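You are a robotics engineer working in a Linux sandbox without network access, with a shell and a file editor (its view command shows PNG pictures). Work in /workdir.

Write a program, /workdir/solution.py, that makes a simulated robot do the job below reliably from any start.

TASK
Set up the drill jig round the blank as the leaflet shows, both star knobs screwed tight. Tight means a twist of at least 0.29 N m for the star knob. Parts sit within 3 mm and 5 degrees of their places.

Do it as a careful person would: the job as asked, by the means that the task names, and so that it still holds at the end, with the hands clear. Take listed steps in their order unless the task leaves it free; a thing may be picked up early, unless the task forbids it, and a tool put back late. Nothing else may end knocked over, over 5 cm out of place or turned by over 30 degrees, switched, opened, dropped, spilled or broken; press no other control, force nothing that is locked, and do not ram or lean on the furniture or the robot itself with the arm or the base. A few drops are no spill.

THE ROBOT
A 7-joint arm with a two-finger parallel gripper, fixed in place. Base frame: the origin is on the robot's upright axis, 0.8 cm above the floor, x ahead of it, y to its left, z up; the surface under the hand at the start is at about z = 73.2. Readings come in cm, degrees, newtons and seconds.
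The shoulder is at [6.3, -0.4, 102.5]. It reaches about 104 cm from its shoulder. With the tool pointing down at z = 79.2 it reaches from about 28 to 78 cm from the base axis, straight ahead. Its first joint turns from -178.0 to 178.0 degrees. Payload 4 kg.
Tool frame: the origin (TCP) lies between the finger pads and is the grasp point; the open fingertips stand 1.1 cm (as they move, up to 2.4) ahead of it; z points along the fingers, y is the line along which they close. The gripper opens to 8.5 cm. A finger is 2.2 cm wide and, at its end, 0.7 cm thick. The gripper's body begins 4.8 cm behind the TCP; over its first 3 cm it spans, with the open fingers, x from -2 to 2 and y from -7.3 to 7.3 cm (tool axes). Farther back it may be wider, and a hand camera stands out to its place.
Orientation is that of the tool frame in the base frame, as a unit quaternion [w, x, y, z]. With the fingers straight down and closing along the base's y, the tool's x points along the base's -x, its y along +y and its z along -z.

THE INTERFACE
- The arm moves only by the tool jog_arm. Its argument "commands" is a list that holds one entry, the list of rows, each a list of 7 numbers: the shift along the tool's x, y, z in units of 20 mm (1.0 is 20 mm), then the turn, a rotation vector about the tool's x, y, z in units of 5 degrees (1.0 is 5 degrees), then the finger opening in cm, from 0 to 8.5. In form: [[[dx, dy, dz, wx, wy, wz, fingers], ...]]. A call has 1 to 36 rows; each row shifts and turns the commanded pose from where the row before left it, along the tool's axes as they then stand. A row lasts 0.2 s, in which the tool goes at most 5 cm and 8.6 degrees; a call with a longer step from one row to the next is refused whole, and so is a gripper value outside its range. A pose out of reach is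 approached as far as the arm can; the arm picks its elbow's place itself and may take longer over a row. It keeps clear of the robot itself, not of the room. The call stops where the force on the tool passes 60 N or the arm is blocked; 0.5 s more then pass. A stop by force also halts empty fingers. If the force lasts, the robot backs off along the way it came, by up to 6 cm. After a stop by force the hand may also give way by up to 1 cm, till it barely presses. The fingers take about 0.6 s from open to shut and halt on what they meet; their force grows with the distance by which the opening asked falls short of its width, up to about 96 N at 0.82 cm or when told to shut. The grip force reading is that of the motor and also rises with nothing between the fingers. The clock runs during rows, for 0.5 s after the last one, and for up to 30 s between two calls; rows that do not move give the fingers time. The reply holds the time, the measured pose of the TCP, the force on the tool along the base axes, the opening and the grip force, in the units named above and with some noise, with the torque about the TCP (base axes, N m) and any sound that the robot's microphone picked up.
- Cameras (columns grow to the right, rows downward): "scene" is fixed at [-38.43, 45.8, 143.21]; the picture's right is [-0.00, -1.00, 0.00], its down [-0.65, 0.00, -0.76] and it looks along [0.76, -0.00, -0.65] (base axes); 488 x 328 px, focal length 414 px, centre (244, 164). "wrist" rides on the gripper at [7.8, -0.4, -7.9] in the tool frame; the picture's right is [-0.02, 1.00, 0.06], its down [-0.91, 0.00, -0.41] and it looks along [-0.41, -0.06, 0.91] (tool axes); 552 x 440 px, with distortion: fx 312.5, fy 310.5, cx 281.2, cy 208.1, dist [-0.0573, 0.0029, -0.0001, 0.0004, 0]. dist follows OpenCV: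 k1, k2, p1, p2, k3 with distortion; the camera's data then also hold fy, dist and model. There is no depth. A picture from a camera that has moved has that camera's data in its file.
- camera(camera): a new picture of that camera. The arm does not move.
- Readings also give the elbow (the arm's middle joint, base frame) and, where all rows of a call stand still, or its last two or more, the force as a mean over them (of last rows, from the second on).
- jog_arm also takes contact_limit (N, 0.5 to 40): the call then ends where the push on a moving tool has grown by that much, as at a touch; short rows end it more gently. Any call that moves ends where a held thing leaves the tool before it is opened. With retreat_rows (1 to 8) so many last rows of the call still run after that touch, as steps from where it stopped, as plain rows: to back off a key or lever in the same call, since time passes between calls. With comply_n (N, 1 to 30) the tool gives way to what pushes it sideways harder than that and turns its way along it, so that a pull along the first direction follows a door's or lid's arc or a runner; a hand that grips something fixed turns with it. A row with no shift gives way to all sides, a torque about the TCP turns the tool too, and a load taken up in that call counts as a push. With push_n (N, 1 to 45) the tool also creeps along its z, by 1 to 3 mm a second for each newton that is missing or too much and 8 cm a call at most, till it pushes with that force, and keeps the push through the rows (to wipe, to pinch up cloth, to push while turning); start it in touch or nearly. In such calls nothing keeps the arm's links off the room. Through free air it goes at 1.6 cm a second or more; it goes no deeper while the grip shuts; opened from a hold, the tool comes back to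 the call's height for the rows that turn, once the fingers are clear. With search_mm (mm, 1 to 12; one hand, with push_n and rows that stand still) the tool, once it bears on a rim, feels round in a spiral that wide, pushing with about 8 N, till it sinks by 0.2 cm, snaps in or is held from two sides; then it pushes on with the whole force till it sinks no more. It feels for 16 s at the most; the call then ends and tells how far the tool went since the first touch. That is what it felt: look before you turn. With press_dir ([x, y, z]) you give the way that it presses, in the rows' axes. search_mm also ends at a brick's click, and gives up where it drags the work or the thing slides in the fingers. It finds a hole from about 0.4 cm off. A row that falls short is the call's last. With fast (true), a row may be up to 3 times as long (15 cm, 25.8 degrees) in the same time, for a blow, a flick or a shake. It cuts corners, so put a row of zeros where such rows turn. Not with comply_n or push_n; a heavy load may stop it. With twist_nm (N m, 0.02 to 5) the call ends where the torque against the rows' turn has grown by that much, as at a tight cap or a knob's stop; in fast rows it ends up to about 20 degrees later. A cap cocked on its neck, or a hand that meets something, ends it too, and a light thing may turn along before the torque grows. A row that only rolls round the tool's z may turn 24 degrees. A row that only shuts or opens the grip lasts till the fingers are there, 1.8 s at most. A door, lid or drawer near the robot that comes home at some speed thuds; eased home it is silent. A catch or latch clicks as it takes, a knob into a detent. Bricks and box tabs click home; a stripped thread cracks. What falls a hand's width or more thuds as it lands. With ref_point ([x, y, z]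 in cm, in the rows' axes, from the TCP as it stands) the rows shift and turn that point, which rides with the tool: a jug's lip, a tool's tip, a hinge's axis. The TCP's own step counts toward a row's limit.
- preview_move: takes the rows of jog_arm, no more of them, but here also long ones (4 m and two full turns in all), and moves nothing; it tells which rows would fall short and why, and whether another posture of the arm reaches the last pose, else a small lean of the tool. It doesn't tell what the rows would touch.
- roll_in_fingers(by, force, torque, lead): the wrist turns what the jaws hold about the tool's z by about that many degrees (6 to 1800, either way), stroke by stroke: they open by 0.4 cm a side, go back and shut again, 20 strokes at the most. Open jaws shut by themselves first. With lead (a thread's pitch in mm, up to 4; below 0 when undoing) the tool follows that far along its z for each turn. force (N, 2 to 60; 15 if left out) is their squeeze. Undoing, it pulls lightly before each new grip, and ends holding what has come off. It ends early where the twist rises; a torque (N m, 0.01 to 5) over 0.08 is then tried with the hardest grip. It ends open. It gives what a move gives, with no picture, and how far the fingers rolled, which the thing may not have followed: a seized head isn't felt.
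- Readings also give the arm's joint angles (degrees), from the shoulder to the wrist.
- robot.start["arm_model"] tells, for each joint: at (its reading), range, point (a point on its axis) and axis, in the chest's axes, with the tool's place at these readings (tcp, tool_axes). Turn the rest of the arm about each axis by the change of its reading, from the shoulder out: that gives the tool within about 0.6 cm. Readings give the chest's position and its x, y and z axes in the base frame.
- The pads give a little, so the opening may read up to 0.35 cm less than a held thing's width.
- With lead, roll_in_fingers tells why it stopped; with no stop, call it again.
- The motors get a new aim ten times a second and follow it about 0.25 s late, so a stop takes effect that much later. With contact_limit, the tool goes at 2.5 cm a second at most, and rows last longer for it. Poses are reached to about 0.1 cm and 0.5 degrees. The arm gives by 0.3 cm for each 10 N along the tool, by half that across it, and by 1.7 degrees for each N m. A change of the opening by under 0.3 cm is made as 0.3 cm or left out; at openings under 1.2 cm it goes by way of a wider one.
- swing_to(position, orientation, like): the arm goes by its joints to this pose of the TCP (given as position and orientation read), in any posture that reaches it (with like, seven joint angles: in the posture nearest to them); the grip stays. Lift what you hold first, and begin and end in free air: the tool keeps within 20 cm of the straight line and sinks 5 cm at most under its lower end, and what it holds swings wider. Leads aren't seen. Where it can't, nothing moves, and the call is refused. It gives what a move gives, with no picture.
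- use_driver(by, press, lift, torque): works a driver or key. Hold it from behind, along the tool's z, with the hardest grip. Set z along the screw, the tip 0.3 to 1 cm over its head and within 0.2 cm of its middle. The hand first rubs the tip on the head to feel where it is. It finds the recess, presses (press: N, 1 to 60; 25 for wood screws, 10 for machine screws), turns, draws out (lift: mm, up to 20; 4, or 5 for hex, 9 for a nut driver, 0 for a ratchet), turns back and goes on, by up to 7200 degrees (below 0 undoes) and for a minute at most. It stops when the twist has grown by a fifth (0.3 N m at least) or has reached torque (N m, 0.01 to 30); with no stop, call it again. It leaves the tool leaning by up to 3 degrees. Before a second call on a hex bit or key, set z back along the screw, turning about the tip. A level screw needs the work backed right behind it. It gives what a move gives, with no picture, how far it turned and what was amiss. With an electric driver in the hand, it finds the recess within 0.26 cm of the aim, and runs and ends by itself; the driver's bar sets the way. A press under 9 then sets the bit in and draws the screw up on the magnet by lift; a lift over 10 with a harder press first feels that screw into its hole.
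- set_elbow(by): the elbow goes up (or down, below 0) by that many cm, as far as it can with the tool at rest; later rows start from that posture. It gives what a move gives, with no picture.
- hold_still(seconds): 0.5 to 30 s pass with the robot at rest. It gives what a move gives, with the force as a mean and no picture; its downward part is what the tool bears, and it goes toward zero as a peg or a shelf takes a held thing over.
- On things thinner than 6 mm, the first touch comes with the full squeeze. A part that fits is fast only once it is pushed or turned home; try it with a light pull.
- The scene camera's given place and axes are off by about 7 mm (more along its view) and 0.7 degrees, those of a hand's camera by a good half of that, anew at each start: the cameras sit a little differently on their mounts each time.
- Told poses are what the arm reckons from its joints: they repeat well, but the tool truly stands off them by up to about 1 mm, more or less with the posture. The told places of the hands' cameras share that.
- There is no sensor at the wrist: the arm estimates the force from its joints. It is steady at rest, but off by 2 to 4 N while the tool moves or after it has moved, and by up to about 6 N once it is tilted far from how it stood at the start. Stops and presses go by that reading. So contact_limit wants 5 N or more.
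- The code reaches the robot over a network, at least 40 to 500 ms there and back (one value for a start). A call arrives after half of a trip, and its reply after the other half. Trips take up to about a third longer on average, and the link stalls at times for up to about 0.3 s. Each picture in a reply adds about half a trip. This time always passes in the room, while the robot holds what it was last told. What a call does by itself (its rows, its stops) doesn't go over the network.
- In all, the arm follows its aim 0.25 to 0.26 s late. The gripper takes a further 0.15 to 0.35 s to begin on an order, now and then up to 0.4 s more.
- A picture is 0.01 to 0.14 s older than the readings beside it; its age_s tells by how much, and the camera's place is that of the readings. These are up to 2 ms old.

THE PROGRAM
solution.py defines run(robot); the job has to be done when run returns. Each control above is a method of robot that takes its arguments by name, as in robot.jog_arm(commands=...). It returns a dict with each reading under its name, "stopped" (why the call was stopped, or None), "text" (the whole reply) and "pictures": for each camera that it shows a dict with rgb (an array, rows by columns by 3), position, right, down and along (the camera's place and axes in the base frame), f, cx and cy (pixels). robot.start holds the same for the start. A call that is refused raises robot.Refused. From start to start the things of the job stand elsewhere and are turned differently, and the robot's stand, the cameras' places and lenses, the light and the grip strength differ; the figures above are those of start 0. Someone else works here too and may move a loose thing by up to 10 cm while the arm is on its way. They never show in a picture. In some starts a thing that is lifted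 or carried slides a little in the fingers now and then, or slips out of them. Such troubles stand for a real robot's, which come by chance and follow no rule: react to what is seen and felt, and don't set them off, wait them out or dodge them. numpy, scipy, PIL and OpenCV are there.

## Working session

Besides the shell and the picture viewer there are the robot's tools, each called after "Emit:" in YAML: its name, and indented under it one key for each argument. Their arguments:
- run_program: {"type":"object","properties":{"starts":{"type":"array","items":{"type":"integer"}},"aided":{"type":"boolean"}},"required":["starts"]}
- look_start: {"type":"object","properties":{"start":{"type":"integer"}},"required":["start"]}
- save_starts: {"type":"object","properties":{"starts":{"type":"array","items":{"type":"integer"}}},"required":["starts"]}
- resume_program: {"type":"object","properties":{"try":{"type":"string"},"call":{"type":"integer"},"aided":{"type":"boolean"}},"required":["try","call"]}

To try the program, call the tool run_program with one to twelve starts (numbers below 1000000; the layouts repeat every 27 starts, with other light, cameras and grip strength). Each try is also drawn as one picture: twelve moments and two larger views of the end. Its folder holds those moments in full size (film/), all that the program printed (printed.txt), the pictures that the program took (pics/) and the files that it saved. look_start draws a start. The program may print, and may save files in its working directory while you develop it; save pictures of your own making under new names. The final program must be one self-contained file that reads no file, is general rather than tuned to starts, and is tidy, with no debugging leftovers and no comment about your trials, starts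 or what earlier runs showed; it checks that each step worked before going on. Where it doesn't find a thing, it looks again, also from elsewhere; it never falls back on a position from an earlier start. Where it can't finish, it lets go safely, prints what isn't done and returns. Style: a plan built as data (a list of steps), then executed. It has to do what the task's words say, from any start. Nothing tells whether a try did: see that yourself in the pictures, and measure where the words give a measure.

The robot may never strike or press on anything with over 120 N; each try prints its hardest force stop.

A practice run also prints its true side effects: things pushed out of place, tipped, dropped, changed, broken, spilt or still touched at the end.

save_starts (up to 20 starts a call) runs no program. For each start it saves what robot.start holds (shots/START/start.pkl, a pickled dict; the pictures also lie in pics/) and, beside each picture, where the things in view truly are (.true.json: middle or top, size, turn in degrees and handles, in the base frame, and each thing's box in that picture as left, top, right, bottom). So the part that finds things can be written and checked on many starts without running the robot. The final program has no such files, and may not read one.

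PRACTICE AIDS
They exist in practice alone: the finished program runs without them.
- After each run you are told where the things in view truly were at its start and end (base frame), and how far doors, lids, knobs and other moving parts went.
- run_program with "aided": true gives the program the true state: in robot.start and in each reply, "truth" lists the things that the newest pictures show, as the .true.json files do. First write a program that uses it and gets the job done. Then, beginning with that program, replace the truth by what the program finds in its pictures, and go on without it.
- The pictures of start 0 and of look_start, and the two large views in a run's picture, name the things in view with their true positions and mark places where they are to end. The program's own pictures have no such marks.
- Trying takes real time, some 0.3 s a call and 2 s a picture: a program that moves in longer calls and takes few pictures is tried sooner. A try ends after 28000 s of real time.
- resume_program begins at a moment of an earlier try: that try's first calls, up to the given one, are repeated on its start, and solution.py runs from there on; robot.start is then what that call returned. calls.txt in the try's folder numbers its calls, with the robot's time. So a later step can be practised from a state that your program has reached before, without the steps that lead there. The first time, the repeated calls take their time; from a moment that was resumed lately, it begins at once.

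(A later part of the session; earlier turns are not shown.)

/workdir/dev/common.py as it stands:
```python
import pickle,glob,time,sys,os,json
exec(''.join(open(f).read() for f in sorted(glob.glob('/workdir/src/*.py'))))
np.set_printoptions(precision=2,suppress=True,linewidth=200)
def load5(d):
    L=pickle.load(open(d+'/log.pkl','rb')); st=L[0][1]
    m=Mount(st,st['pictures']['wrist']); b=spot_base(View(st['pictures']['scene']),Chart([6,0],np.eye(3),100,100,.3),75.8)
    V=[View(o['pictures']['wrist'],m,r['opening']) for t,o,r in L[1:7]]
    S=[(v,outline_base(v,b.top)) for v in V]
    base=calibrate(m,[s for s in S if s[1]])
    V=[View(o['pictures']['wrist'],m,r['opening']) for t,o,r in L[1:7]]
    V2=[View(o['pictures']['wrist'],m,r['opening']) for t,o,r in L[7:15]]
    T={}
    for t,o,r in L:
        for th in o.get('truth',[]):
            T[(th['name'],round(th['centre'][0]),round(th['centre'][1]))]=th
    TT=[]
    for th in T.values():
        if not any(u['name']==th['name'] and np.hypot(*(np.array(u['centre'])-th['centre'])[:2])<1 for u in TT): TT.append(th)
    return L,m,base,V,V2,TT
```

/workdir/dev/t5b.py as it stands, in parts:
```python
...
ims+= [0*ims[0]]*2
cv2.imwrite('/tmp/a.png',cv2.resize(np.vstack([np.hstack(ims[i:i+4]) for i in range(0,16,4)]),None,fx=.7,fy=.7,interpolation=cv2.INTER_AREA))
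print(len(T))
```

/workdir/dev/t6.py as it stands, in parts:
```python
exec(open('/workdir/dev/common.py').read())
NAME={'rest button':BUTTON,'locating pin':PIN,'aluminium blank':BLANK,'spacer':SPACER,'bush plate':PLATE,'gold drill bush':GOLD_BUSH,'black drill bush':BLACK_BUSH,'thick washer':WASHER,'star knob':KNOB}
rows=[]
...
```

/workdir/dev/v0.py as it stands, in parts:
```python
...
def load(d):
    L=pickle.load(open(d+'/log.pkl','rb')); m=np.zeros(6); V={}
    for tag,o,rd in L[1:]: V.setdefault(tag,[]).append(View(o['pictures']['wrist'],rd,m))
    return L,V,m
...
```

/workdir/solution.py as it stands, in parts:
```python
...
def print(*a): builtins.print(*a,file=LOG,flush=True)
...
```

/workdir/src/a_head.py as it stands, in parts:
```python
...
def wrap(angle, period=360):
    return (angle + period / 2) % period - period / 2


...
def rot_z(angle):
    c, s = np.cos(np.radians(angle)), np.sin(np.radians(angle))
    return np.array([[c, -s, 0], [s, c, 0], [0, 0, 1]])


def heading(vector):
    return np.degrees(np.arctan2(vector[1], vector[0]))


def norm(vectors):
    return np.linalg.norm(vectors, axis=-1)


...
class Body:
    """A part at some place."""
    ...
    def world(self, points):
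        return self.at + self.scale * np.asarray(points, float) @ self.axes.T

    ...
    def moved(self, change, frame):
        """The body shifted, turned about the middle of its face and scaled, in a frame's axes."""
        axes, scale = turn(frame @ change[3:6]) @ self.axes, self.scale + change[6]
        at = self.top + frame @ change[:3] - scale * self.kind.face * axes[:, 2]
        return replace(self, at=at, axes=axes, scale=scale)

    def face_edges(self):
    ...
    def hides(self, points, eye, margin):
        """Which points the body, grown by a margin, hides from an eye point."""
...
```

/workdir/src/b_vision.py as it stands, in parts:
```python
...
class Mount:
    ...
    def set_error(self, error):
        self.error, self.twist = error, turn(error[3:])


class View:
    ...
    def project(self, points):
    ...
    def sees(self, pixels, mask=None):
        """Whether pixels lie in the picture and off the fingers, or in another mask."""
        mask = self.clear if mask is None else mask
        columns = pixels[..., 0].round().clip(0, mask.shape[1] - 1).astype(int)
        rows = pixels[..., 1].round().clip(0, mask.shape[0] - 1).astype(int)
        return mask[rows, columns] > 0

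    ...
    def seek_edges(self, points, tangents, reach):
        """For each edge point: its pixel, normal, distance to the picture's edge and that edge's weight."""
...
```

```bash
cd /workdir && cat > dev/t7.py <<'EOF'
exec(open('/workdir/dev/common.py').read())
for d in ('runs/005_start3','runs/005_start1','runs/005_start0'):
    L,m,base,V,V2,T=load5(d)
    t=[t for t in T if t['name']=='bush plate'][0]
    plate=Body(PLATE,np.array([*t['centre'][:2],t['foot_top_z'][0]]),rot_z(t['yaw']),base.scale)
    t=T[0]; tb=Body(BASE,np.array([*t['centre'][:2],t['foot_top_z'][0]]),rot_z(t['yaw']),base.scale)
    for v,l in zip(V+V2,L[1:]):
        a=fit(tb,[v],[1,1,0,0,0,3]); b=fit(plate,[v],[1,1,0,0,0,3])
        print(l[0],(a.at-tb.at)[:2],'%.2f'%a.match,(b.at-plate.at)[:2],'%.2f'%b.match,l[1]['pictures']['wrist'].get('age_s'),v.tcp-l[2]['position'],l[2]['t'])
EOF
python3 dev/t7.py; head -30 runs/005_start3/calls.txt | cut -c1-200
```

```text
high [-0.04  0.06] 1.00 [ 0.05 -0.05] 1.00 0.037 [-0.01  0.01 -0.01] 4.2
cal [-0.11  0.16] 1.00 [-0.03  0.02] 0.99 0.024 [0.02 0.03 0.03] 6.1
cal [-0.01  0.05] 1.00 [ 0.07 -0.06] 0.97 0.024 [0.01 0.   0.02] 10.2
cal [-0.03  0.07] 1.00 [ 0.07 -0.07] 1.00 0.035 [ 0.02  0.03 -0.01] 12.9
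cal [-0.04  0.08] 0.99 [ 0.05 -0.05] 0.99 0.035 [-0.02  0.03 -0.01] 16.6
cal [0.04 0.08] 0.94 [ 0.12 -0.04] 0.99 0.046 [-0.   -0.    0.01] 19.3
survey [-0.07  0.13] 1.00 [0. 0.] 0.00 0.053 [-0. -0. -0.] 24.8
survey [0.1  0.19] 1.00 [0. 0.] 0.00 0.04 [0.   0.   0.05] 27.3
survey [0.06 0.49] 1.00 [0.1  0.32] 1.00 0.027 [0.03 0.03 0.02] 30.5
survey [-0.11  0.41] 1.00 [-0.04  0.25] 1.00 0.028 [-0.03  0.03  0.01] 32.4
survey [-0.2   0.22] 1.00 [-0.1   0.06] 1.00 0.048 [-0.    0.02  0.01] 34.6
survey [-0.32 -0.09] 1.00 [-0.17 -0.15] 1.00 0.035 [-0.01  0.01  0.03] 37.0
survey [-0.2  -0.06] 1.00 [0. 0.] 0.00 0.022 [-0.01  0.02  0.03] 39.1
survey [-0.16  0.07] 1.00 [-0.03 -0.1 ] 1.00 0.032 [0.01 0.02 0.05] 41.3
high [0.   0.03] 1.00 [0.02 0.1 ] 1.00 0.034 [-0.02  0.01 -0.02] 4.4
cal [-0.02  0.03] 1.00 [-0.03  0.09] 0.99 0.043 [-0.03  0.02  0.01] 6.4
cal [-0.    0.03] 0.96 [0.04 0.07] 0.99 0.018 [-0.02  0.05 -0.01] 10.6
cal [0.02 0.04] 0.98 [0.03 0.09] 1.00 0.027 [ 0.02  0.04 -0.02] 13.4
cal [-0.01  0.02] 0.97 [-0.01  0.1 ] 1.00 0.045 [-0.01  0.01 -0.01] 17.2
cal [-0.04  0.05] 1.00 [-0.05  0.12] 0.96 0.021 [ 0.01  0.03 -0.  ] 20.1
survey [-0.01  0.02] 1.00 [0.  0.1] 1.00 0.029 [ 0.    0.02 -0.04] 24.3
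survey [ 0.05 -0.02] 1.00 [0. 0.] 0.00 0.038 [ 0.    0.01 -0.01] 27.8
survey [0.06 0.02] 0.98 [0.01 0.02] 1.00 0.05 [ 0.    0.03 -0.01] 31.8
survey [0.05 0.04] 1.00 [0.   0.09] 1.00 0.046 [ 0.01  0.03 -0.04] 33.8
survey [-0.02  0.08] 0.97 [-0.02  0.09] 0.97 0.048 [-0.02  0.02 -0.02] 36.5
survey [-0.06  0.06] 1.00 [-0.05  0.07] 0.99 0.037 [ 0.01 -0.   -0.02] 38.6
survey [-0.04  0.06] 0.95 [0. 0.] 0.00 0.046 [ 0.02  0.01 -0.01] 40.9
survey [-0.03  0.03] 1.00 [-0.06  0.08] 1.00 0.022 [ 0.02  0.01 -0.01] 43.1
high [-0.03  0.01] 1.00 [-0.07 -0.04] 1.00 0.034 [ 0.01  0.05 -0.  ] 4.2
cal [-0.02 -0.02] 1.00 [-0.07 -0.07] 1.00 0.023 [ 0.    0.02 -0.02] 6.1
cal [0.01 0.01] 1.00 [-0.02 -0.06] 1.00 0.035 [ 0.01 -0.01 -0.  ] 10.2
cal [-0.03  0.  ] 1.00 [-0.08 -0.06] 1.00 0.043 [ 0.01 -0.01 -0.  ] 12.9
cal [-0.03  0.02] 1.00 [-0.07 -0.04] 1.00 0.014 [-0.03  0.03 -0.  ] 16.7
cal [-0.03 -0.01] 1.00 [-0.07 -0.06] 1.00 0.022 [-0.03 -0.02 -0.01] 19.4
survey [-0.02 -0.02] 1.00 [-0.07 -0.08] 0.99 0.034 [ 0.01  0.03 -0.01] 23.7
survey [ 0.05 -0.07] 0.95 [0. 0.] 0.00 0.044 [0.01 0.02 0.03] 25.8
survey [ 0.07 -0.02] 1.00 [ 0.04 -0.07] 1.00 0.041 [ 0.03  0.02 -0.  ] 29.6
survey [0.01 0.01] 1.00 [-0.04 -0.05] 1.00 0.029 [-0.02  0.03  0.01] 31.8
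survey [-0.03  0.02] 1.00 [-0.06 -0.04] 1.00 0.016 [-0.03  0.03  0.  ] 33.9
survey [-0.02  0.02] 0.98 [-0.04 -0.03] 1.00 0.031 [ 0.   -0.   -0.01] 35.9
survey [-0.09  0.04] 0.97 [0. 0.] 0.00 0.042 [ 0.01  0.02 -0.01] 38.0
survey [-0.06 -0.01] 1.00 [-0.11 -0.07] 1.00 0.039 [0.   0.03 0.  ] 40.1
1 4.2 s jog_arm
2 4.2 s camera
3 6.1 s jog_arm
4 6.2 s camera
5 10.2 s jog_arm
6 10.3 s camera
7 12.9 s jog_arm
8 13.0 s camera
9 16.6 s jog_arm
10 16.7 s camera
11 19.3 s jog_arm
12 19.4 s camera
13 24.8 s jog_arm
14 24.8 s camera
15 27.3 s jog_arm
16 27.4 s camera
17 30.5 s jog_arm
18 30.6 s camera
19 32.4 s jog_arm
20 32.5 s camera
21 34.6 s jog_arm
22 34.7 s camera
23 37.0 s jog_arm
24 37.1 s camera
25 39.1 s jog_arm
26 39.2 s camera
27 41.3 s jog_arm
28 41.3 s camera
29 42.8 s jog_arm
30 42.9 s camera
```

```bash
cd /workdir && python3 -c "
import pickle,numpy as np
np.set_printoptions(precision=2,suppress=True,linewidth=200)
for k,v in pickle.load(open('dev/cal0.pkl','rb')).items(): print(k,v)
for k,v in pickle.load(open('dev/cal1.pkl','rb')).items(): print(k,v[0])
"; cat dev/t1.py
```

```text
runs/005_start0 [ 42.28  53.    74.82 -41.23   0.93  -0.32  -0.18   0.12  -0.32   0.1    0.02   8.99   5.61   1.7    0.57  22.47]
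runs/005_start1 [ 43.29  42.03  76.77 -34.04   1.07  -0.15   0.06   0.24  -0.02   0.01   0.05   9.02   5.6    1.7    0.56  22.42]
runs/005_start10 [ 52.46  35.87  75.59 131.39   0.98  -0.16  -0.1   -0.84   0.16  -0.51   0.04   9.01   5.6    1.71   0.55  22.43]
runs/005_start11 [ 60.02  19.61  74.91 -91.63   1.05   0.11   0.39  -0.27   0.28   0.12   0.16   8.97   5.59   1.7    0.57  22.39]
runs/005_start14 [ 36.39  63.27  75.78 -43.67   0.96  -0.09   0.23  -0.19  -0.13  -0.02   0.15   9.     5.62   1.7    0.57  22.44]
runs/005_start15 [ 29.09  54.72  76.75 -36.44   1.08  -0.05   0.24  -0.23   0.05   0.09   0.02   8.96   5.58   1.7    0.58  22.42]
runs/005_start16 [ 39.69  57.51  75.55 -38.06   1.02  -0.23  -0.21  -1.24  -0.13   0.02  -0.07   8.99   5.62   1.71   0.57  22.41]
runs/005_start2 [ 33.89  54.29  76.03 -47.09   1.04  -0.11  -0.05  -0.7    0.65  -0.15  -0.16   8.99   5.61   1.7    0.56  22.4 ]
runs/005_start22 [ 46.98  50.79  75.64 121.1    0.99   0.01   0.09   0.25  -0.01  -0.15  -0.12   8.98   5.59   1.7    0.56  22.38]
runs/005_start26 [ 57.77  30.23  76.88 -37.1    0.99   0.3   -0.05  -1.36   0.34   0.31  -0.13   8.99   5.6    1.71   0.57  22.39]
runs/005_start3 [ 33.29  50.58  75.88 -21.92   0.97   0.06   0.51  -0.25   0.11  -0.05   0.03   8.98   5.6    1.7    0.56  22.36]
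runs/005_start5 [ 40.86  50.14  75.79 -34.45   1.01  -0.04  -0.32   0.5    0.03  -0.42  -0.19   8.97   5.6    1.71   0.58  22.41]
runs/005_start0 [-0.34 -0.14  0.03 -0.28  0.11  0.17]
runs/005_start1 [-0.2   0.1   0.15  0.03  0.1   0.21]
runs/005_start10 [-0.18 -0.09 -0.86  0.19 -0.47  0.03]
runs/005_start11 [ 0.02  0.3  -0.21  0.12  0.28  0.38]
runs/005_start14 [-0.11  0.28 -0.19 -0.02  0.01  0.38]
runs/005_start15 [-0.11  0.28 -0.2   0.12  0.21  0.12]
runs/005_start16 [-0.23 -0.22 -1.22 -0.14  0.01  0.17]
runs/005_start2 [-0.16 -0.04 -0.68  0.67 -0.06  0.13]
runs/005_start22 [-0.05  0.08  0.29 -0.01 -0.03 -0.15]
runs/005_start26 [ 0.25 -0.21 -1.18  0.07  0.38  0.3 ]
runs/005_start3 [ 0.09  0.37 -0.14 -0.13 -0.11 -0.03]
runs/005_start5 [-0.1  -0.31  0.49  0.06 -0.29 -0.1 ]
import sys; sys.path.insert(0,'dev')
from v0 import *
res={}
for d in sorted(glob.glob('runs/005_*')):
    L,V,m=load(d); b=L[0][1]['truth'][0]; s=b['size'][0]/22.4
    def model(x,v):
        W,a,bb,r,Ln=x[11:16]
        return place(np.vstack([rect(Ln,W,0)]+[circle(c,r) for c in ([a,0,0],[-a,0,0],[0,bb,0],[0,-bb,0])]),x)
    def pre(x): m[:]=x[5:11]
    x0=np.r_[b['centre'][:2],b['foot_top_z'][0]+1.7*s,b['yaw'],s,np.zeros(6),9,5.6,1.65,.52,22.4]
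    vs=V['high']+V['cal']
    x,r,w,N=fit(vs,model,x0,[2,2,2,5,0]+[.5]*3+[.6]*3+[0]*5,[14,10,6,4],pre)
    x,r,w,N=fit(vs,model,x,[2,2,2,5,0]+[.5]*3+[.6]*3+[.3]*5,[4,3,2,2],pre)
    n=len(r)//len(vs); sh=[np.linalg.lstsq(N[i*n:(i+1)*n]*(w*(abs(r)<1.2))[i*n:(i+1)*n,None],(r*w*(abs(r)<1.2))[i*n:(i+1)*n])[0] for i in range(len(vs))]
    print(d[14:],(x-x0)[:4],x[5:11],x[11:],'%.2f'%np.median(abs(r[w>.5])),np.linalg.norm(sh,axis=1).round(1))
    res[d]=x
pickle.dump(res,open('dev/cal0.pkl','wb'))
```

```bash
cd /workdir && cat > dev/t8.py <<'EOF'
exec(open('/workdir/dev/common.py').read())
for d in sorted(glob.glob('runs/005_*')):
    L,m,base,V,V2,T=load5(d)
    t=[t for t in T if t['name']=='bush plate'][0]
    plate=Body(PLATE,np.array([*t['centre'][:2],t['foot_top_z'][0]]),rot_z(t['yaw']),base.scale)
    obs=[]
    for v in V+V2:
        for k,b in enumerate((base,plate)):
            a=fit(b,[v],[1,1,.3,0,0,3,.02],(7,5,3,2))
            if a.match>.8:
                e=a.face_edges(); P=a.world(e[:,:3]); ok=v.sees(v.project(P))&~base.hides(P,v.eye,-.02); e=e[ok]; P=P[ok]
                px,n,off,w=v.seek_edges(P,e[:,3:]@a.axes.T,2); ok=(w>.8)&(abs(off)<1)
                obs.append((v,k,e[ok,:3],(px+n*off[:,None])[ok],n[ok]))
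    f0,c0,l0=V[0].focal.copy(),V[0].centre.copy(),np.array(V[0].lens).copy(); e0=m.error.copy()
    def res(x):
        m.set_error(x[:6]); B=[base.moved(np.r_[x[6:9],0,0,x[9:11]],np.eye(3)),plate.moved(np.r_[x[11:14],0,0,x[14:16]],np.eye(3))]
        x=np.r_[x,np.zeros(4)]
        for v in V+V2: v.focal=f0*(1+x[16]/100); v.centre=c0+x[17:19]; v.lens=l0+[x[19]/100,0,0,0,0]
        return np.concatenate([((v.project(B[k].world(e))-px)*n).sum(1) for v,k,e,px,n in obs])
    for N in (16,20):
        r=least_squares(res,np.r_[e0,np.zeros(N-6)],loss='soft_l1',x_scale='jac')
        print(d[14:],r.x[:6],r.x[16:],'rms %.2f'%np.sqrt(np.mean(r.fun**2)),f0,c0,l0[:2]*100)
EOF
python3 dev/t8.py
```

```text
0 [-0.3  -0.13  0.12 -0.22  0.05  0.15] [] rms 0.32 [312.5 310.5] [281.2 208.1] [-5.73  0.29]
0 [-0.31 -0.17  0.15 -0.12  0.03  0.16] [-0.07 -0.3  -0.96 -0.  ] rms 0.32 [312.5 310.5] [281.2 208.1] [-5.73  0.29]
1 [-0.17  0.07  0.24 -0.02  0.05  0.24] [] rms 0.37 [342.  342.3] [284.  213.4] [-2.81 -0.2 ]
1 [-0.17  0.03  0.18  0.02  0.05  0.24] [ 0.28  0.06 -0.73 -0.05] rms 0.37 [342.  342.3] [284.  213.4] [-2.81 -0.2 ]
10 [-0.13 -0.1  -0.81  0.17 -0.57  0.03] [] rms 0.34 [343.2 342.4] [279.7 207.4] [-5.34  1.47]
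10 [-0.14 -0.13 -0.81  0.23 -0.59  0.03] [ 0.06 -0.24 -0.73  0.01] rms 0.34 [343.2 342.4] [279.7 207.4] [-5.34  1.47]
11 [ 0.09  0.35 -0.19  0.2   0.13  0.45] [] rms 0.35 [285.8 284.2] [279.5 224.8] [ 0.37 -0.77]
11 [ 0.03  0.3  -0.35  0.17  0.11  0.45] [ 0.69 -0.82 -0.37 -0.03] rms 0.32 [285.8 284.2] [279.5 224.8] [ 0.37 -0.77]
14 [-0.11  0.25 -0.16 -0.06  0.02  0.36] [] rms 0.31 [343.5 343.1] [270.9 211.3] [-6.26  1.51]
14 [-0.12  0.21 -0.08  0.11  0.01  0.36] [-0.23 -0.2  -1.57  0.03] rms 0.30 [343.5 343.1] [270.9 211.3] [-6.26  1.51]
15 [-0.04  0.28 -0.15  0.12  0.04  0.16] [] rms 0.39 [308.2 308.1] [276.3 224.3] [-0.12 -0.17]
15 [-0.05  0.25 -0.21  0.14  0.04  0.16] [ 0.2  -0.28 -0.43  0.09] rms 0.38 [308.2 308.1] [276.3 224.3] [-0.12 -0.17]
16 [-0.2  -0.21 -1.21 -0.12 -0.05  0.08] [] rms 0.34 [338.  338.6] [264.6 220.6] [-4.97  1.79]
16 [-0.24 -0.22 -1.21 -0.09 -0.1   0.08] [ 0.02 -0.82 -0.36 -0.01] rms 0.33 [338.  338.6] [264.6 220.6] [-4.97  1.79]
2 [-0.14 -0.07 -0.63  0.66 -0.11 -0.  ] [] rms 0.32 [277.4 276.8] [276.1 214.9] [-2.21  3.19]
2 [-0.16 -0.1  -0.66  0.69 -0.12 -0.  ] [ 0.1  -0.32 -0.47  0.08] rms 0.32 [277.4 276.8] [276.1 214.9] [-2.21  3.19]
22 [ 0.    0.09  0.29  0.02 -0.14 -0.19] [] rms 0.36 [350.4 349.9] [286.4 219.5] [-4.69 -0.82]
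22 [-0.    0.09  0.31  0.07 -0.16 -0.19] [-0.09 -0.25 -0.39  0.13] rms 0.36 [350.4 349.9] [286.4 219.5] [-4.69 -0.82]
26 [ 0.27 -0.14 -1.21  0.2   0.36  0.14] [] rms 0.35 [348.6 347.6] [259.4 226.9] [-6.29  0.73]
26 [ 0.25 -0.12 -1.27  0.1   0.32  0.14] [ 0.22 -0.53  0.74 -0.15] rms 0.35 [348.6 347.6] [259.4 226.9] [-6.29  0.73]
3 [ 0.09  0.45 -0.17 -0.03 -0.13  0.58] [] rms 0.70 [331.8 331.5] [273.5 233.1] [-0.15  0.15]
3 [-0.04  0.42 -0.14 -0.07 -0.34  0.57] [ 0.11 -3.19  0.04 -0.46] rms 0.65 [331.8 331.5] [273.5 233.1] [-0.15  0.15]
5 [-0.05 -0.27  0.5   0.12 -0.4  -0.13] [] rms 0.41 [331.5 330.3] [281.3 220.2] [-2.98  1.53]
5 [-0.07 -0.33  0.52  0.18 -0.43 -0.13] [ 0.13 -0.52 -1.1  -0.24] rms 0.39 [331.5 330.3] [281.3 220.2] [-2.98  1.53]
```

```bash
cd /workdir && sed -e "s/sorted(glob.glob('runs\/005_\*'))/['runs\/005_start3','runs\/005_start5']/" dev/t8.py > dev/t8b.py && cat >> dev/t8b.py <<'EOF'
        i=0; o=[]
        for v,k,e,px,n in obs: o.append('%d:%d:%.2f'%(k,len(e),np.sqrt(np.mean(r.fun[i:i+len(e)]**2)))); i+=len(e)
        print(' '.join(o),t)
EOF
python3 dev/t8b.py
```

```text
3 [ 0.09  0.45 -0.17 -0.03 -0.13  0.58] [] rms 0.70 [331.8 331.5] [273.5 233.1] [-0.15  0.15]
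0:222:0.28 1:278:0.24 0:218:0.63 1:205:0.73 0:212:0.82 1:264:0.80 0:221:0.60 1:174:0.56 0:220:0.56 1:241:0.51 0:222:0.87 1:220:0.89 0:189:1.01 0:92:1.31 0:112:0.61 1:129:0.51 0:192:0.89 1:278:0.80 0:186:0.45 1:277:0.40 0:13:1.24 1:51:0.94 0:32:0.42 0:176:0.68 1:94:0.75 {'name': 'bush plate', 'centre': [25.1, 40.1, 75.7], 'size': [20.5, 3.9, 1.0], 'yaw': -15.0, 'tilt': 0, 'foot_top_z': [75.2, 76.1]}
3 [-0.04  0.42 -0.14 -0.07 -0.34  0.57] [ 0.11 -3.19  0.04 -0.46] rms 0.65 [331.8 331.5] [273.5 233.1] [-0.15  0.15]
0:222:0.59 1:278:0.49 0:218:0.74 1:205:0.85 0:212:0.81 1:264:0.54 0:221:0.49 1:174:0.54 0:220:0.46 1:241:0.44 0:222:0.84 1:220:0.60 0:189:0.89 0:92:1.25 0:112:0.54 1:129:0.55 0:192:0.67 1:278:0.71 0:186:0.61 1:277:0.38 0:13:0.60 1:51:0.58 0:32:0.41 0:176:0.61 1:94:0.65 {'name': 'bush plate', 'centre': [25.1, 40.1, 75.7], 'size': [20.5, 3.9, 1.0], 'yaw': -15.0, 'tilt': 0, 'foot_top_z': [75.2, 76.1]}
5 [-0.05 -0.27  0.5   0.12 -0.4  -0.13] [] rms 0.41 [331.5 330.3] [281.3 220.2] [-2.98  1.53]
0:220:0.26 1:249:0.31 0:217:0.47 1:93:0.70 0:215:0.37 1:177:0.52 0:221:0.40 1:192:0.49 0:210:0.37 1:175:0.45 0:222:0.38 1:155:0.50 0:216:0.32 0:50:0.29 0:36:0.64 1:88:0.52 0:158:0.34 1:278:0.27 0:153:0.54 1:277:0.42 0:32:0.27 1:94:0.38 0:71:0.21 0:210:0.33 {'name': 'bush plate', 'centre': [27.3, 39.1, 75.6], 'size': [21.4, 4.0, 1.0], 'yaw': 140.0, 'tilt': 0, 'foot_top_z': [75.1, 76.1]}
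5 [-0.07 -0.33  0.52  0.18 -0.43 -0.13] [ 0.13 -0.52 -1.1  -0.24] rms 0.39 [331.5 330.3] [281.3 220.2] [-2.98  1.53]
0:220:0.27 1:249:0.33 0:217:0.44 1:93:0.53 0:215:0.37 1:177:0.49 0:221:0.40 1:192:0.48 0:210:0.36 1:175:0.47 0:222:0.36 1:155:0.42 0:216:0.34 0:50:0.33 0:36:0.49 1:88:0.52 0:158:0.34 1:278:0.29 0:153:0.53 1:277:0.39 0:32:0.22 1:94:0.32 0:71:0.25 0:210:0.33 {'name': 'bush plate', 'centre': [27.3, 39.1, 75.6], 'size': [21.4, 4.0, 1.0], 'yaw': 140.0, 'tilt': 0, 'foot_top_z': [75.1, 76.1]}
```

```bash
cd /workdir && cat > dev/t9.py <<'EOF'
exec(open('/workdir/dev/common.py').read())
for d in ['runs/005_start3','runs/005_start0']:
    L,m,base,V,V2,T=load5(d)
    for v,l in zip(V+V2,L[1:]):
        a=fit(base,[v],[1,1,1,2,2,3],(7,5,3,2))
        print(l[0],a.top-base.top,Rotation.from_matrix(a.axes@base.axes.T).as_rotvec(degrees=True),'%.2f'%a.match,np.round(l[2]['joint angles']),l[2]['chest axes'][2] if 'chest axes' in l[2] else '')
EOF
python3 dev/t9.py
```

```text
high [-0.02 -0.01  0.01] [ 0.07 -0.4   0.02] 1.00 [ 83.  21.  25.  91. -12.  50.   7.] [0.0, 0.0, 1.0]
cal [-0.1   0.07  0.02] [-0.16 -0.12  0.11] 1.00 [ 76.  26.  16. 115. -22.  17.  18.] [0.0, 0.0, 1.0]
cal [ 0.02 -0.04 -0.03] [ 0.17  0.24 -0.01] 1.00 [ 84.  53.  54.  66. -41.  80. -84.] [0.0, 0.0, 1.0]
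cal [ 0.01 -0.   -0.  ] [ 0.23  0.07 -0.06] 1.00 [ 83.  49.  41.  69. -31.  73. -32.] [0.0, 0.0, 1.0]
cal [-0.03  0.01 -0.03] [-0.29 -0.61  0.13] 1.00 [ 72.  41.  18.  76. -13.  65.  59.] [0.0, 0.0, 1.0]
cal [ 0.03 -0.    0.01] [-0.03 -0.64  0.02] 1.00 [ 62.  40.   2.  75.  -2.  65. 112.] [0.0, 0.0, 1.0]
survey [-0.07  0.07  0.01] [-0.35 -0.36  0.15] 1.00 [ 98.  29.  28. 100.  -2.  26. -25.] [0.0, 0.0, 1.0]
survey [0.05 0.16 0.03] [0.06 0.17 0.01] 1.00 [108.  42.  24.  77.   8.  41. -49.] [0.0, 0.0, 1.0]
survey [-0.08  0.41  0.1 ] [0.06 0.11 0.09] 0.99 [ 95.  30. -21.  95.  41.  53. -87.] [0.0, 0.0, 1.0]
survey [-0.14  0.3   0.05] [-0.08 -0.08  0.08] 1.00 [ 76.  12. -20. 120.  38.  36. -74.] [0.0, 0.0, 1.0]
survey [-0.18  0.1  -0.02] [-0.03  0.13  0.33] 1.00 [ 46.   1. -13. 133.  12.  23. -20.] [0.0, 0.0, 1.0]
survey [-0.31 -0.12 -0.16] [-0.1  -0.18  0.15] 1.00 [  8.   6. -10. 128. -25.  28.  51.] [0.0, 0.0, 1.0]
survey [-0.14 -0.18  0.02] [ 0.03 -0.04 -0.04] 1.00 [ 23.  25.  -9. 107. -20.  19.  37.] [0.0, 0.0, 1.0]
survey [-0.13 -0.02 -0.04] [0.13 0.12 0.1 ] 1.00 [ 64.  22.  13. 110.  -8.  19.   2.] [0.0, 0.0, 1.0]
high [-0.    0.   -0.03] [ 0.22 -0.15 -0.01] 1.00 [ 62.  31.  16.  76. -13.  55.  12.] [0.0, 0.0, 1.0]
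cal [ 0.01 -0.   -0.01] [-0.18  0.06 -0.  ] 1.00 [ 61.  34.  11. 100. -19.  24.  19.] [0.0, 0.0, 1.0]
cal [ 0.04  0.02 -0.01] [0.24 0.09 0.03] 1.00 [ 74.  55.  46.  57. -36.  80. -90.] [0.0, 0.0, 1.0]
cal [0.   0.   0.03] [ 0.11 -0.06 -0.04] 1.00 [ 68.  54.  35.  56. -29.  77. -33.] [0.0, 0.0, 1.0]
cal [-0.01  0.02 -0.01] [-0.2  -0.29  0.11] 1.00 [ 59.  56.  14.  46. -12.  79.  56.] [0.0, 0.0, 1.0]
cal [ 0.01 -0.01 -0.04] [-0.19 -0.41 -0.03] 1.00 [ 57.  56.   3.  44.  -2.  80. 110.] [0.0, 0.0, 1.0]
survey [ 0.02 -0.03 -0.05] [-0.52 -0.29  0.06] 1.00 [ 90.  36.  36.  91. -25.  31.   2.] [0.0, 0.0, 1.0]
survey [ 0.08 -0.08  0.08] [-0.19 -0.17  0.18] 0.93 [106.  48.  43.  72. -21.  41. -21.] [0.0, 0.0, 1.0]
survey [ 0.2  -0.03 -0.12] [-0.04  0.18  0.04] 1.00 [ 96.  28.  -2.  96.  28.  43. -67.] [0.0, 0.0, 1.0]
survey [ 0.13  0.04 -0.13] [-0.42 -0.17 -0.15] 1.00 [ 75.  15.  -3. 116.  24.  29. -48.] [0.0, 0.0, 1.0]
survey [ 0.01  0.11 -0.13] [-0.26  0.35  0.08] 1.00 [ 36.  11. -11. 123.   2.  23.   1.] [0.0, 0.0, 1.0]
survey [-0.    0.13 -0.1 ] [-0.24 -0.09 -0.09] 1.00 [  1.  18. -18. 113. -14.  30.  42.] [0.0, 0.0, 1.0]
survey [-0.09  0.07 -0.02] [-0.    0.03 -0.01] 0.98 [ 17.  35. -13.  89. -10.  27.  30.] [0.0, 0.0, 1.0]
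survey [-0.06  0.02 -0.13] [ 0.16  0.44 -0.07] 1.00 [47. 30.  1. 96. -4. 24.  5.] [0.0, 0.0, 1.0]
```

```bash
cd /workdir && cat > dev/t10.py <<'EOF'
exec(open('/workdir/dev/common.py').read())
rows=[]
for d in sorted(glob.glob('runs/005_*')):
    L,m,base,V,V2,T=load5(d); row=[]
    for name in ('rest button','locating pin','spacer','gold drill bush','black drill bush','thick washer'):
        t=[t for t in T if t['name']==name][0]; c=np.array(t['centre']); cr=[]
        for v,l in zip(V+V2,L[1:]):
            p=v.project(c)
            if v.sees(p+np.array([[20,0],[-20,0],[0,20],[0,-20]])).all():
                ang=np.degrees(np.arccos((v.eye-c)[2]/norm(v.eye-c)))
                im=cv2.resize(cv2.getRectSubPix(l[1]['pictures']['wrist']['rgb'],(48,48),tuple(map(float,p))),(84,84),interpolation=cv2.INTER_CUBIC)[...,::-1].copy()
                cv2.putText(im,'%d'%ang,(0,10),0,.4,(255,255,255)); cr.append((ang,im))
        cr.sort(key=lambda a:a[0]); row+=[cr[0][1],min(cr,key=lambda a:abs(a[0]-27))[1],cr[-1][1]]
    rows.append(np.hstack(row))
cv2.imwrite('/tmp/a.png',np.vstack(rows))
EOF
python3 dev/t10.py
```

```text
(no output)
```

View /tmp/a.png

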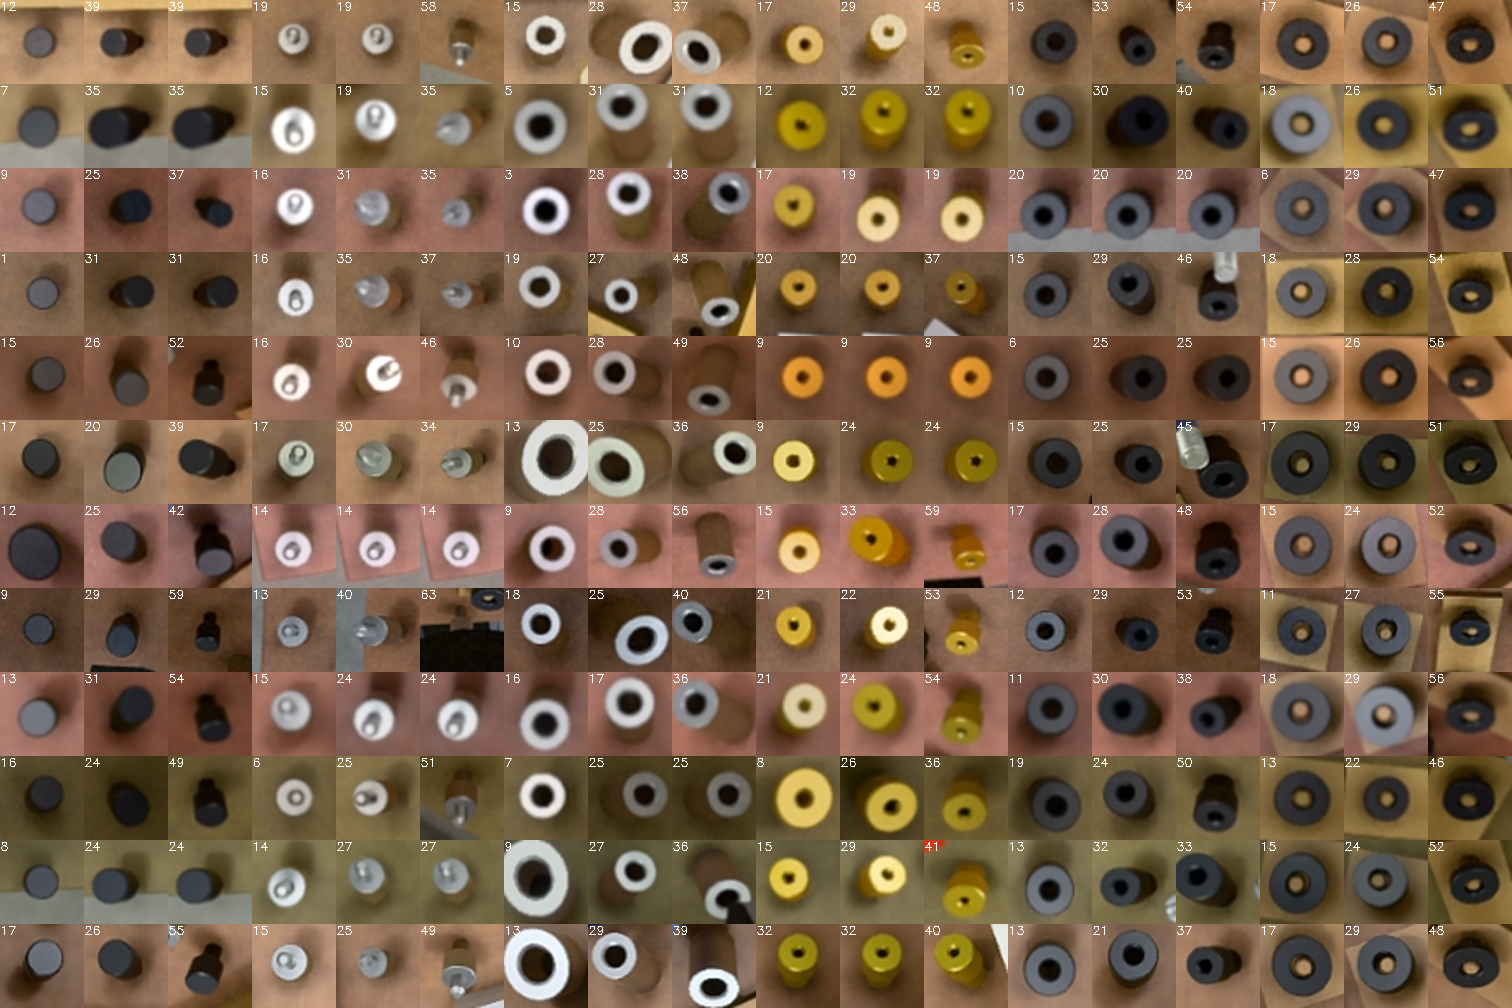

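```bash
cd /workdir && cat > dev/t11.py <<'EOF'
exec(open('/workdir/dev/common.py').read())
for i in sorted(map(int,os.listdir('shots')),key=lambda i:(i%27,i)):
    T=json.load(open(f'shots/{i}/pics/000_scene.true.json'))['things']
    def f(n):
        t=[t for t in T if t['name']==n]
        if not t: return '   -    '
        t=t[0]; c=np.array(t['centre'])-[6,0,0]; return '%3.0f/%4.0f'%(norm(c[:2]),wrap(t['yaw']-heading(c),180))
    far=sorted([(round(norm((np.array(t['centre'])-[6,0,0])[:2])),t['name'].split()[-1][:4]) for t in T[1:] if norm((np.array(t['centre'])-[6,0,0])[:2])>71.5])
    near=min(norm((np.array(t['centre'])-[6,0,0])[:2]) for t in T)
    print(i,'base',f('jig base'),'blank',f('aluminium blank'),'plate',f('bush plate'),'near %.0f'%near,' '.join('%s%d'%(b,a) for a,b in far))
st=pickle.load(open('shots/0/start.pkl','rb')); print(st['arm_model'])
EOF
python3 dev/t11.py
```

```text
0 base  64/  83 blank  73/ -44 plate  54/  82 near 49 bush72 knob72 blan73 spac75 pin78
27 base  64/  83 blank  73/ -44 plate  54/  82 near 49 bush72 knob72 blan73 spac75 pin78
54 base  64/  83 blank  73/ -44 plate  54/  82 near 49 bush72 knob72 blan73 spac75 pin78
81 base  64/  83 blank  73/ -44 plate  54/  82 near 49 bush72 knob72 blan73 spac75 pin78
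1 base  56/ -82 blank  58/ -63 plate  43/ -86 near 43 
28 base  56/ -82 blank  58/ -63 plate  43/ -86 near 43 
55 base  56/ -82 blank  58/ -63 plate  43/ -86 near 43 
82 base  56/ -82 blank  58/ -63 plate  43/ -86 near 43 
2 base  61/  70 blank  55/ -65 plate  44/  90 near 43 wash72 pin76 pin78
29 base  61/  70 blank  55/ -65 plate  44/  90 near 43 wash72 pin76 pin78
56 base  61/  70 blank  55/ -65 plate  44/  90 near 43 wash72 pin76 pin78
83 base  61/  70 blank  55/ -65 plate  44/  90 near 43 wash72 pin76 pin78
3 base  57/ -84 blank  70/  45 plate  44/ -80 near 43 
30 base  57/ -84 blank  70/  45 plate  44/ -80 near 43 
4 base  55/  77 blank  48/  82 plate  42/  63 near 41 bush72 spac73
31 base  55/  77 blank  48/  82 plate  42/  63 near 41 bush72 spac73
5 base  61/  90 blank  72/  74 plate  45/  79 near 45 blan72 bush88
32 base  61/  90 blank  72/  74 plate  45/  79 near 45 blan72 bush88
6 base  53/ -82 blank  60/ -37 plate  36/ -85 near 36 knob73 bush74
33 base  53/ -82 blank  60/ -37 plate  36/ -85 near 36 knob73 bush74
7 base  61/  69 blank  73/ -53 plate  44/  83 near 44 blan73 bush81
8 base  59/ -84 blank  61/  55 plate  43/  73 near 41 butt73 knob79
9 base  56/  76 blank  62/ -19 plate  45/  84 near 37 bush75
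10 base  59/ -87 blank  65/  48 plate  37/  60 near 37 
11 base  57/  68 blank  76/  36 plate  43/  59 near 33 bush74 blan76 bush84
12 base  50/ -84 blank  59/  83 plate  38/ -72 near 34 
13 base  56/  90 blank  56/ -75 plate  40/ -85 near 40 wash72 wash80
14 base  70/  72 blank  77/  68 plate  51/  76 near 47 spac73 butt76 blan77 bush88
15 base  59/  77 blank  70/  41 plate  42/  87 near 40 butt77
16 base  67/  82 blank  54/ -53 plate  52/  83 near 48 bush72 spac75 bush82 knob88
17 base  56/  83 blank  67/  56 plate  40/  80 near 40 pin77 bush78
18 base  57/  70 blank  69/  59 plate  42/  66 near 41 bush76
19 base  57/  83 blank  69/  77 plate  43/  85 near 41 pin80
20 base  59/  55 blank  72/  54 plate  44/  45 near 44 blan72 pin75 bush81 butt85
21 base  61/  80 blank  70/  58 plate  47/  81 near 47 
22 base  65/  70 blank  78/  60 plate  46/  79 near 46 bush74 spac75 blan78
23 base  61/  73 blank  77/  46 plate  43/  75 near 43 bush72 butt72 pin76 blan77
24 base  61/  78 blank  71/  90 plate  46/  65 near 45 butt73 bush79 bush88
25 base  61/  87 blank  64/ -18 plate  45/  79 near 45 bush78
26 base  60/ -67 blank  82/ -34 plate  44/ -80 near 44 pin77 blan82
{'at': [33.91, 19.34, -9.62, 84.71, 3.27, 76.25, 136.19], 'range': [[-175.0, 175.0], [-126.0, 126.0], [-175.0, 175.0], [2.0, 145.0], [-175.0, 175.0], [-117.0, 117.0], [-175.0, 175.0]], 'point': [[6.0, 0.0, -12.84], [6.3, -0.45, 0.0], [12.44, 2.91, 19.85], [17.79, 7.26, 39.74], [31.97, 21.74, 34.81], [39.39, 28.87, 32.29], [39.37, 28.87, 15.54]], 'axis': [[0.0, 0.0, 1.0], [-0.5579, 0.8299, 0.0], [-0.2749, -0.1848, -0.9436], [-0.6809, 0.7302, 0.0554], [-0.7013, -0.672, 0.2381], [-0.6919, 0.722, 0.0], [0.0002, 0.0002, 1.0]], 'slides': [False, False, False, False, False, False, False], 'tcp': [39.37, 28.87, 1.34], 'tool_axes':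 [[-1.0, 0.0005, 0.0002], [0.0005, 1.0, -0.0002], [-0.0002, -0.0002, -1.0]]}
```

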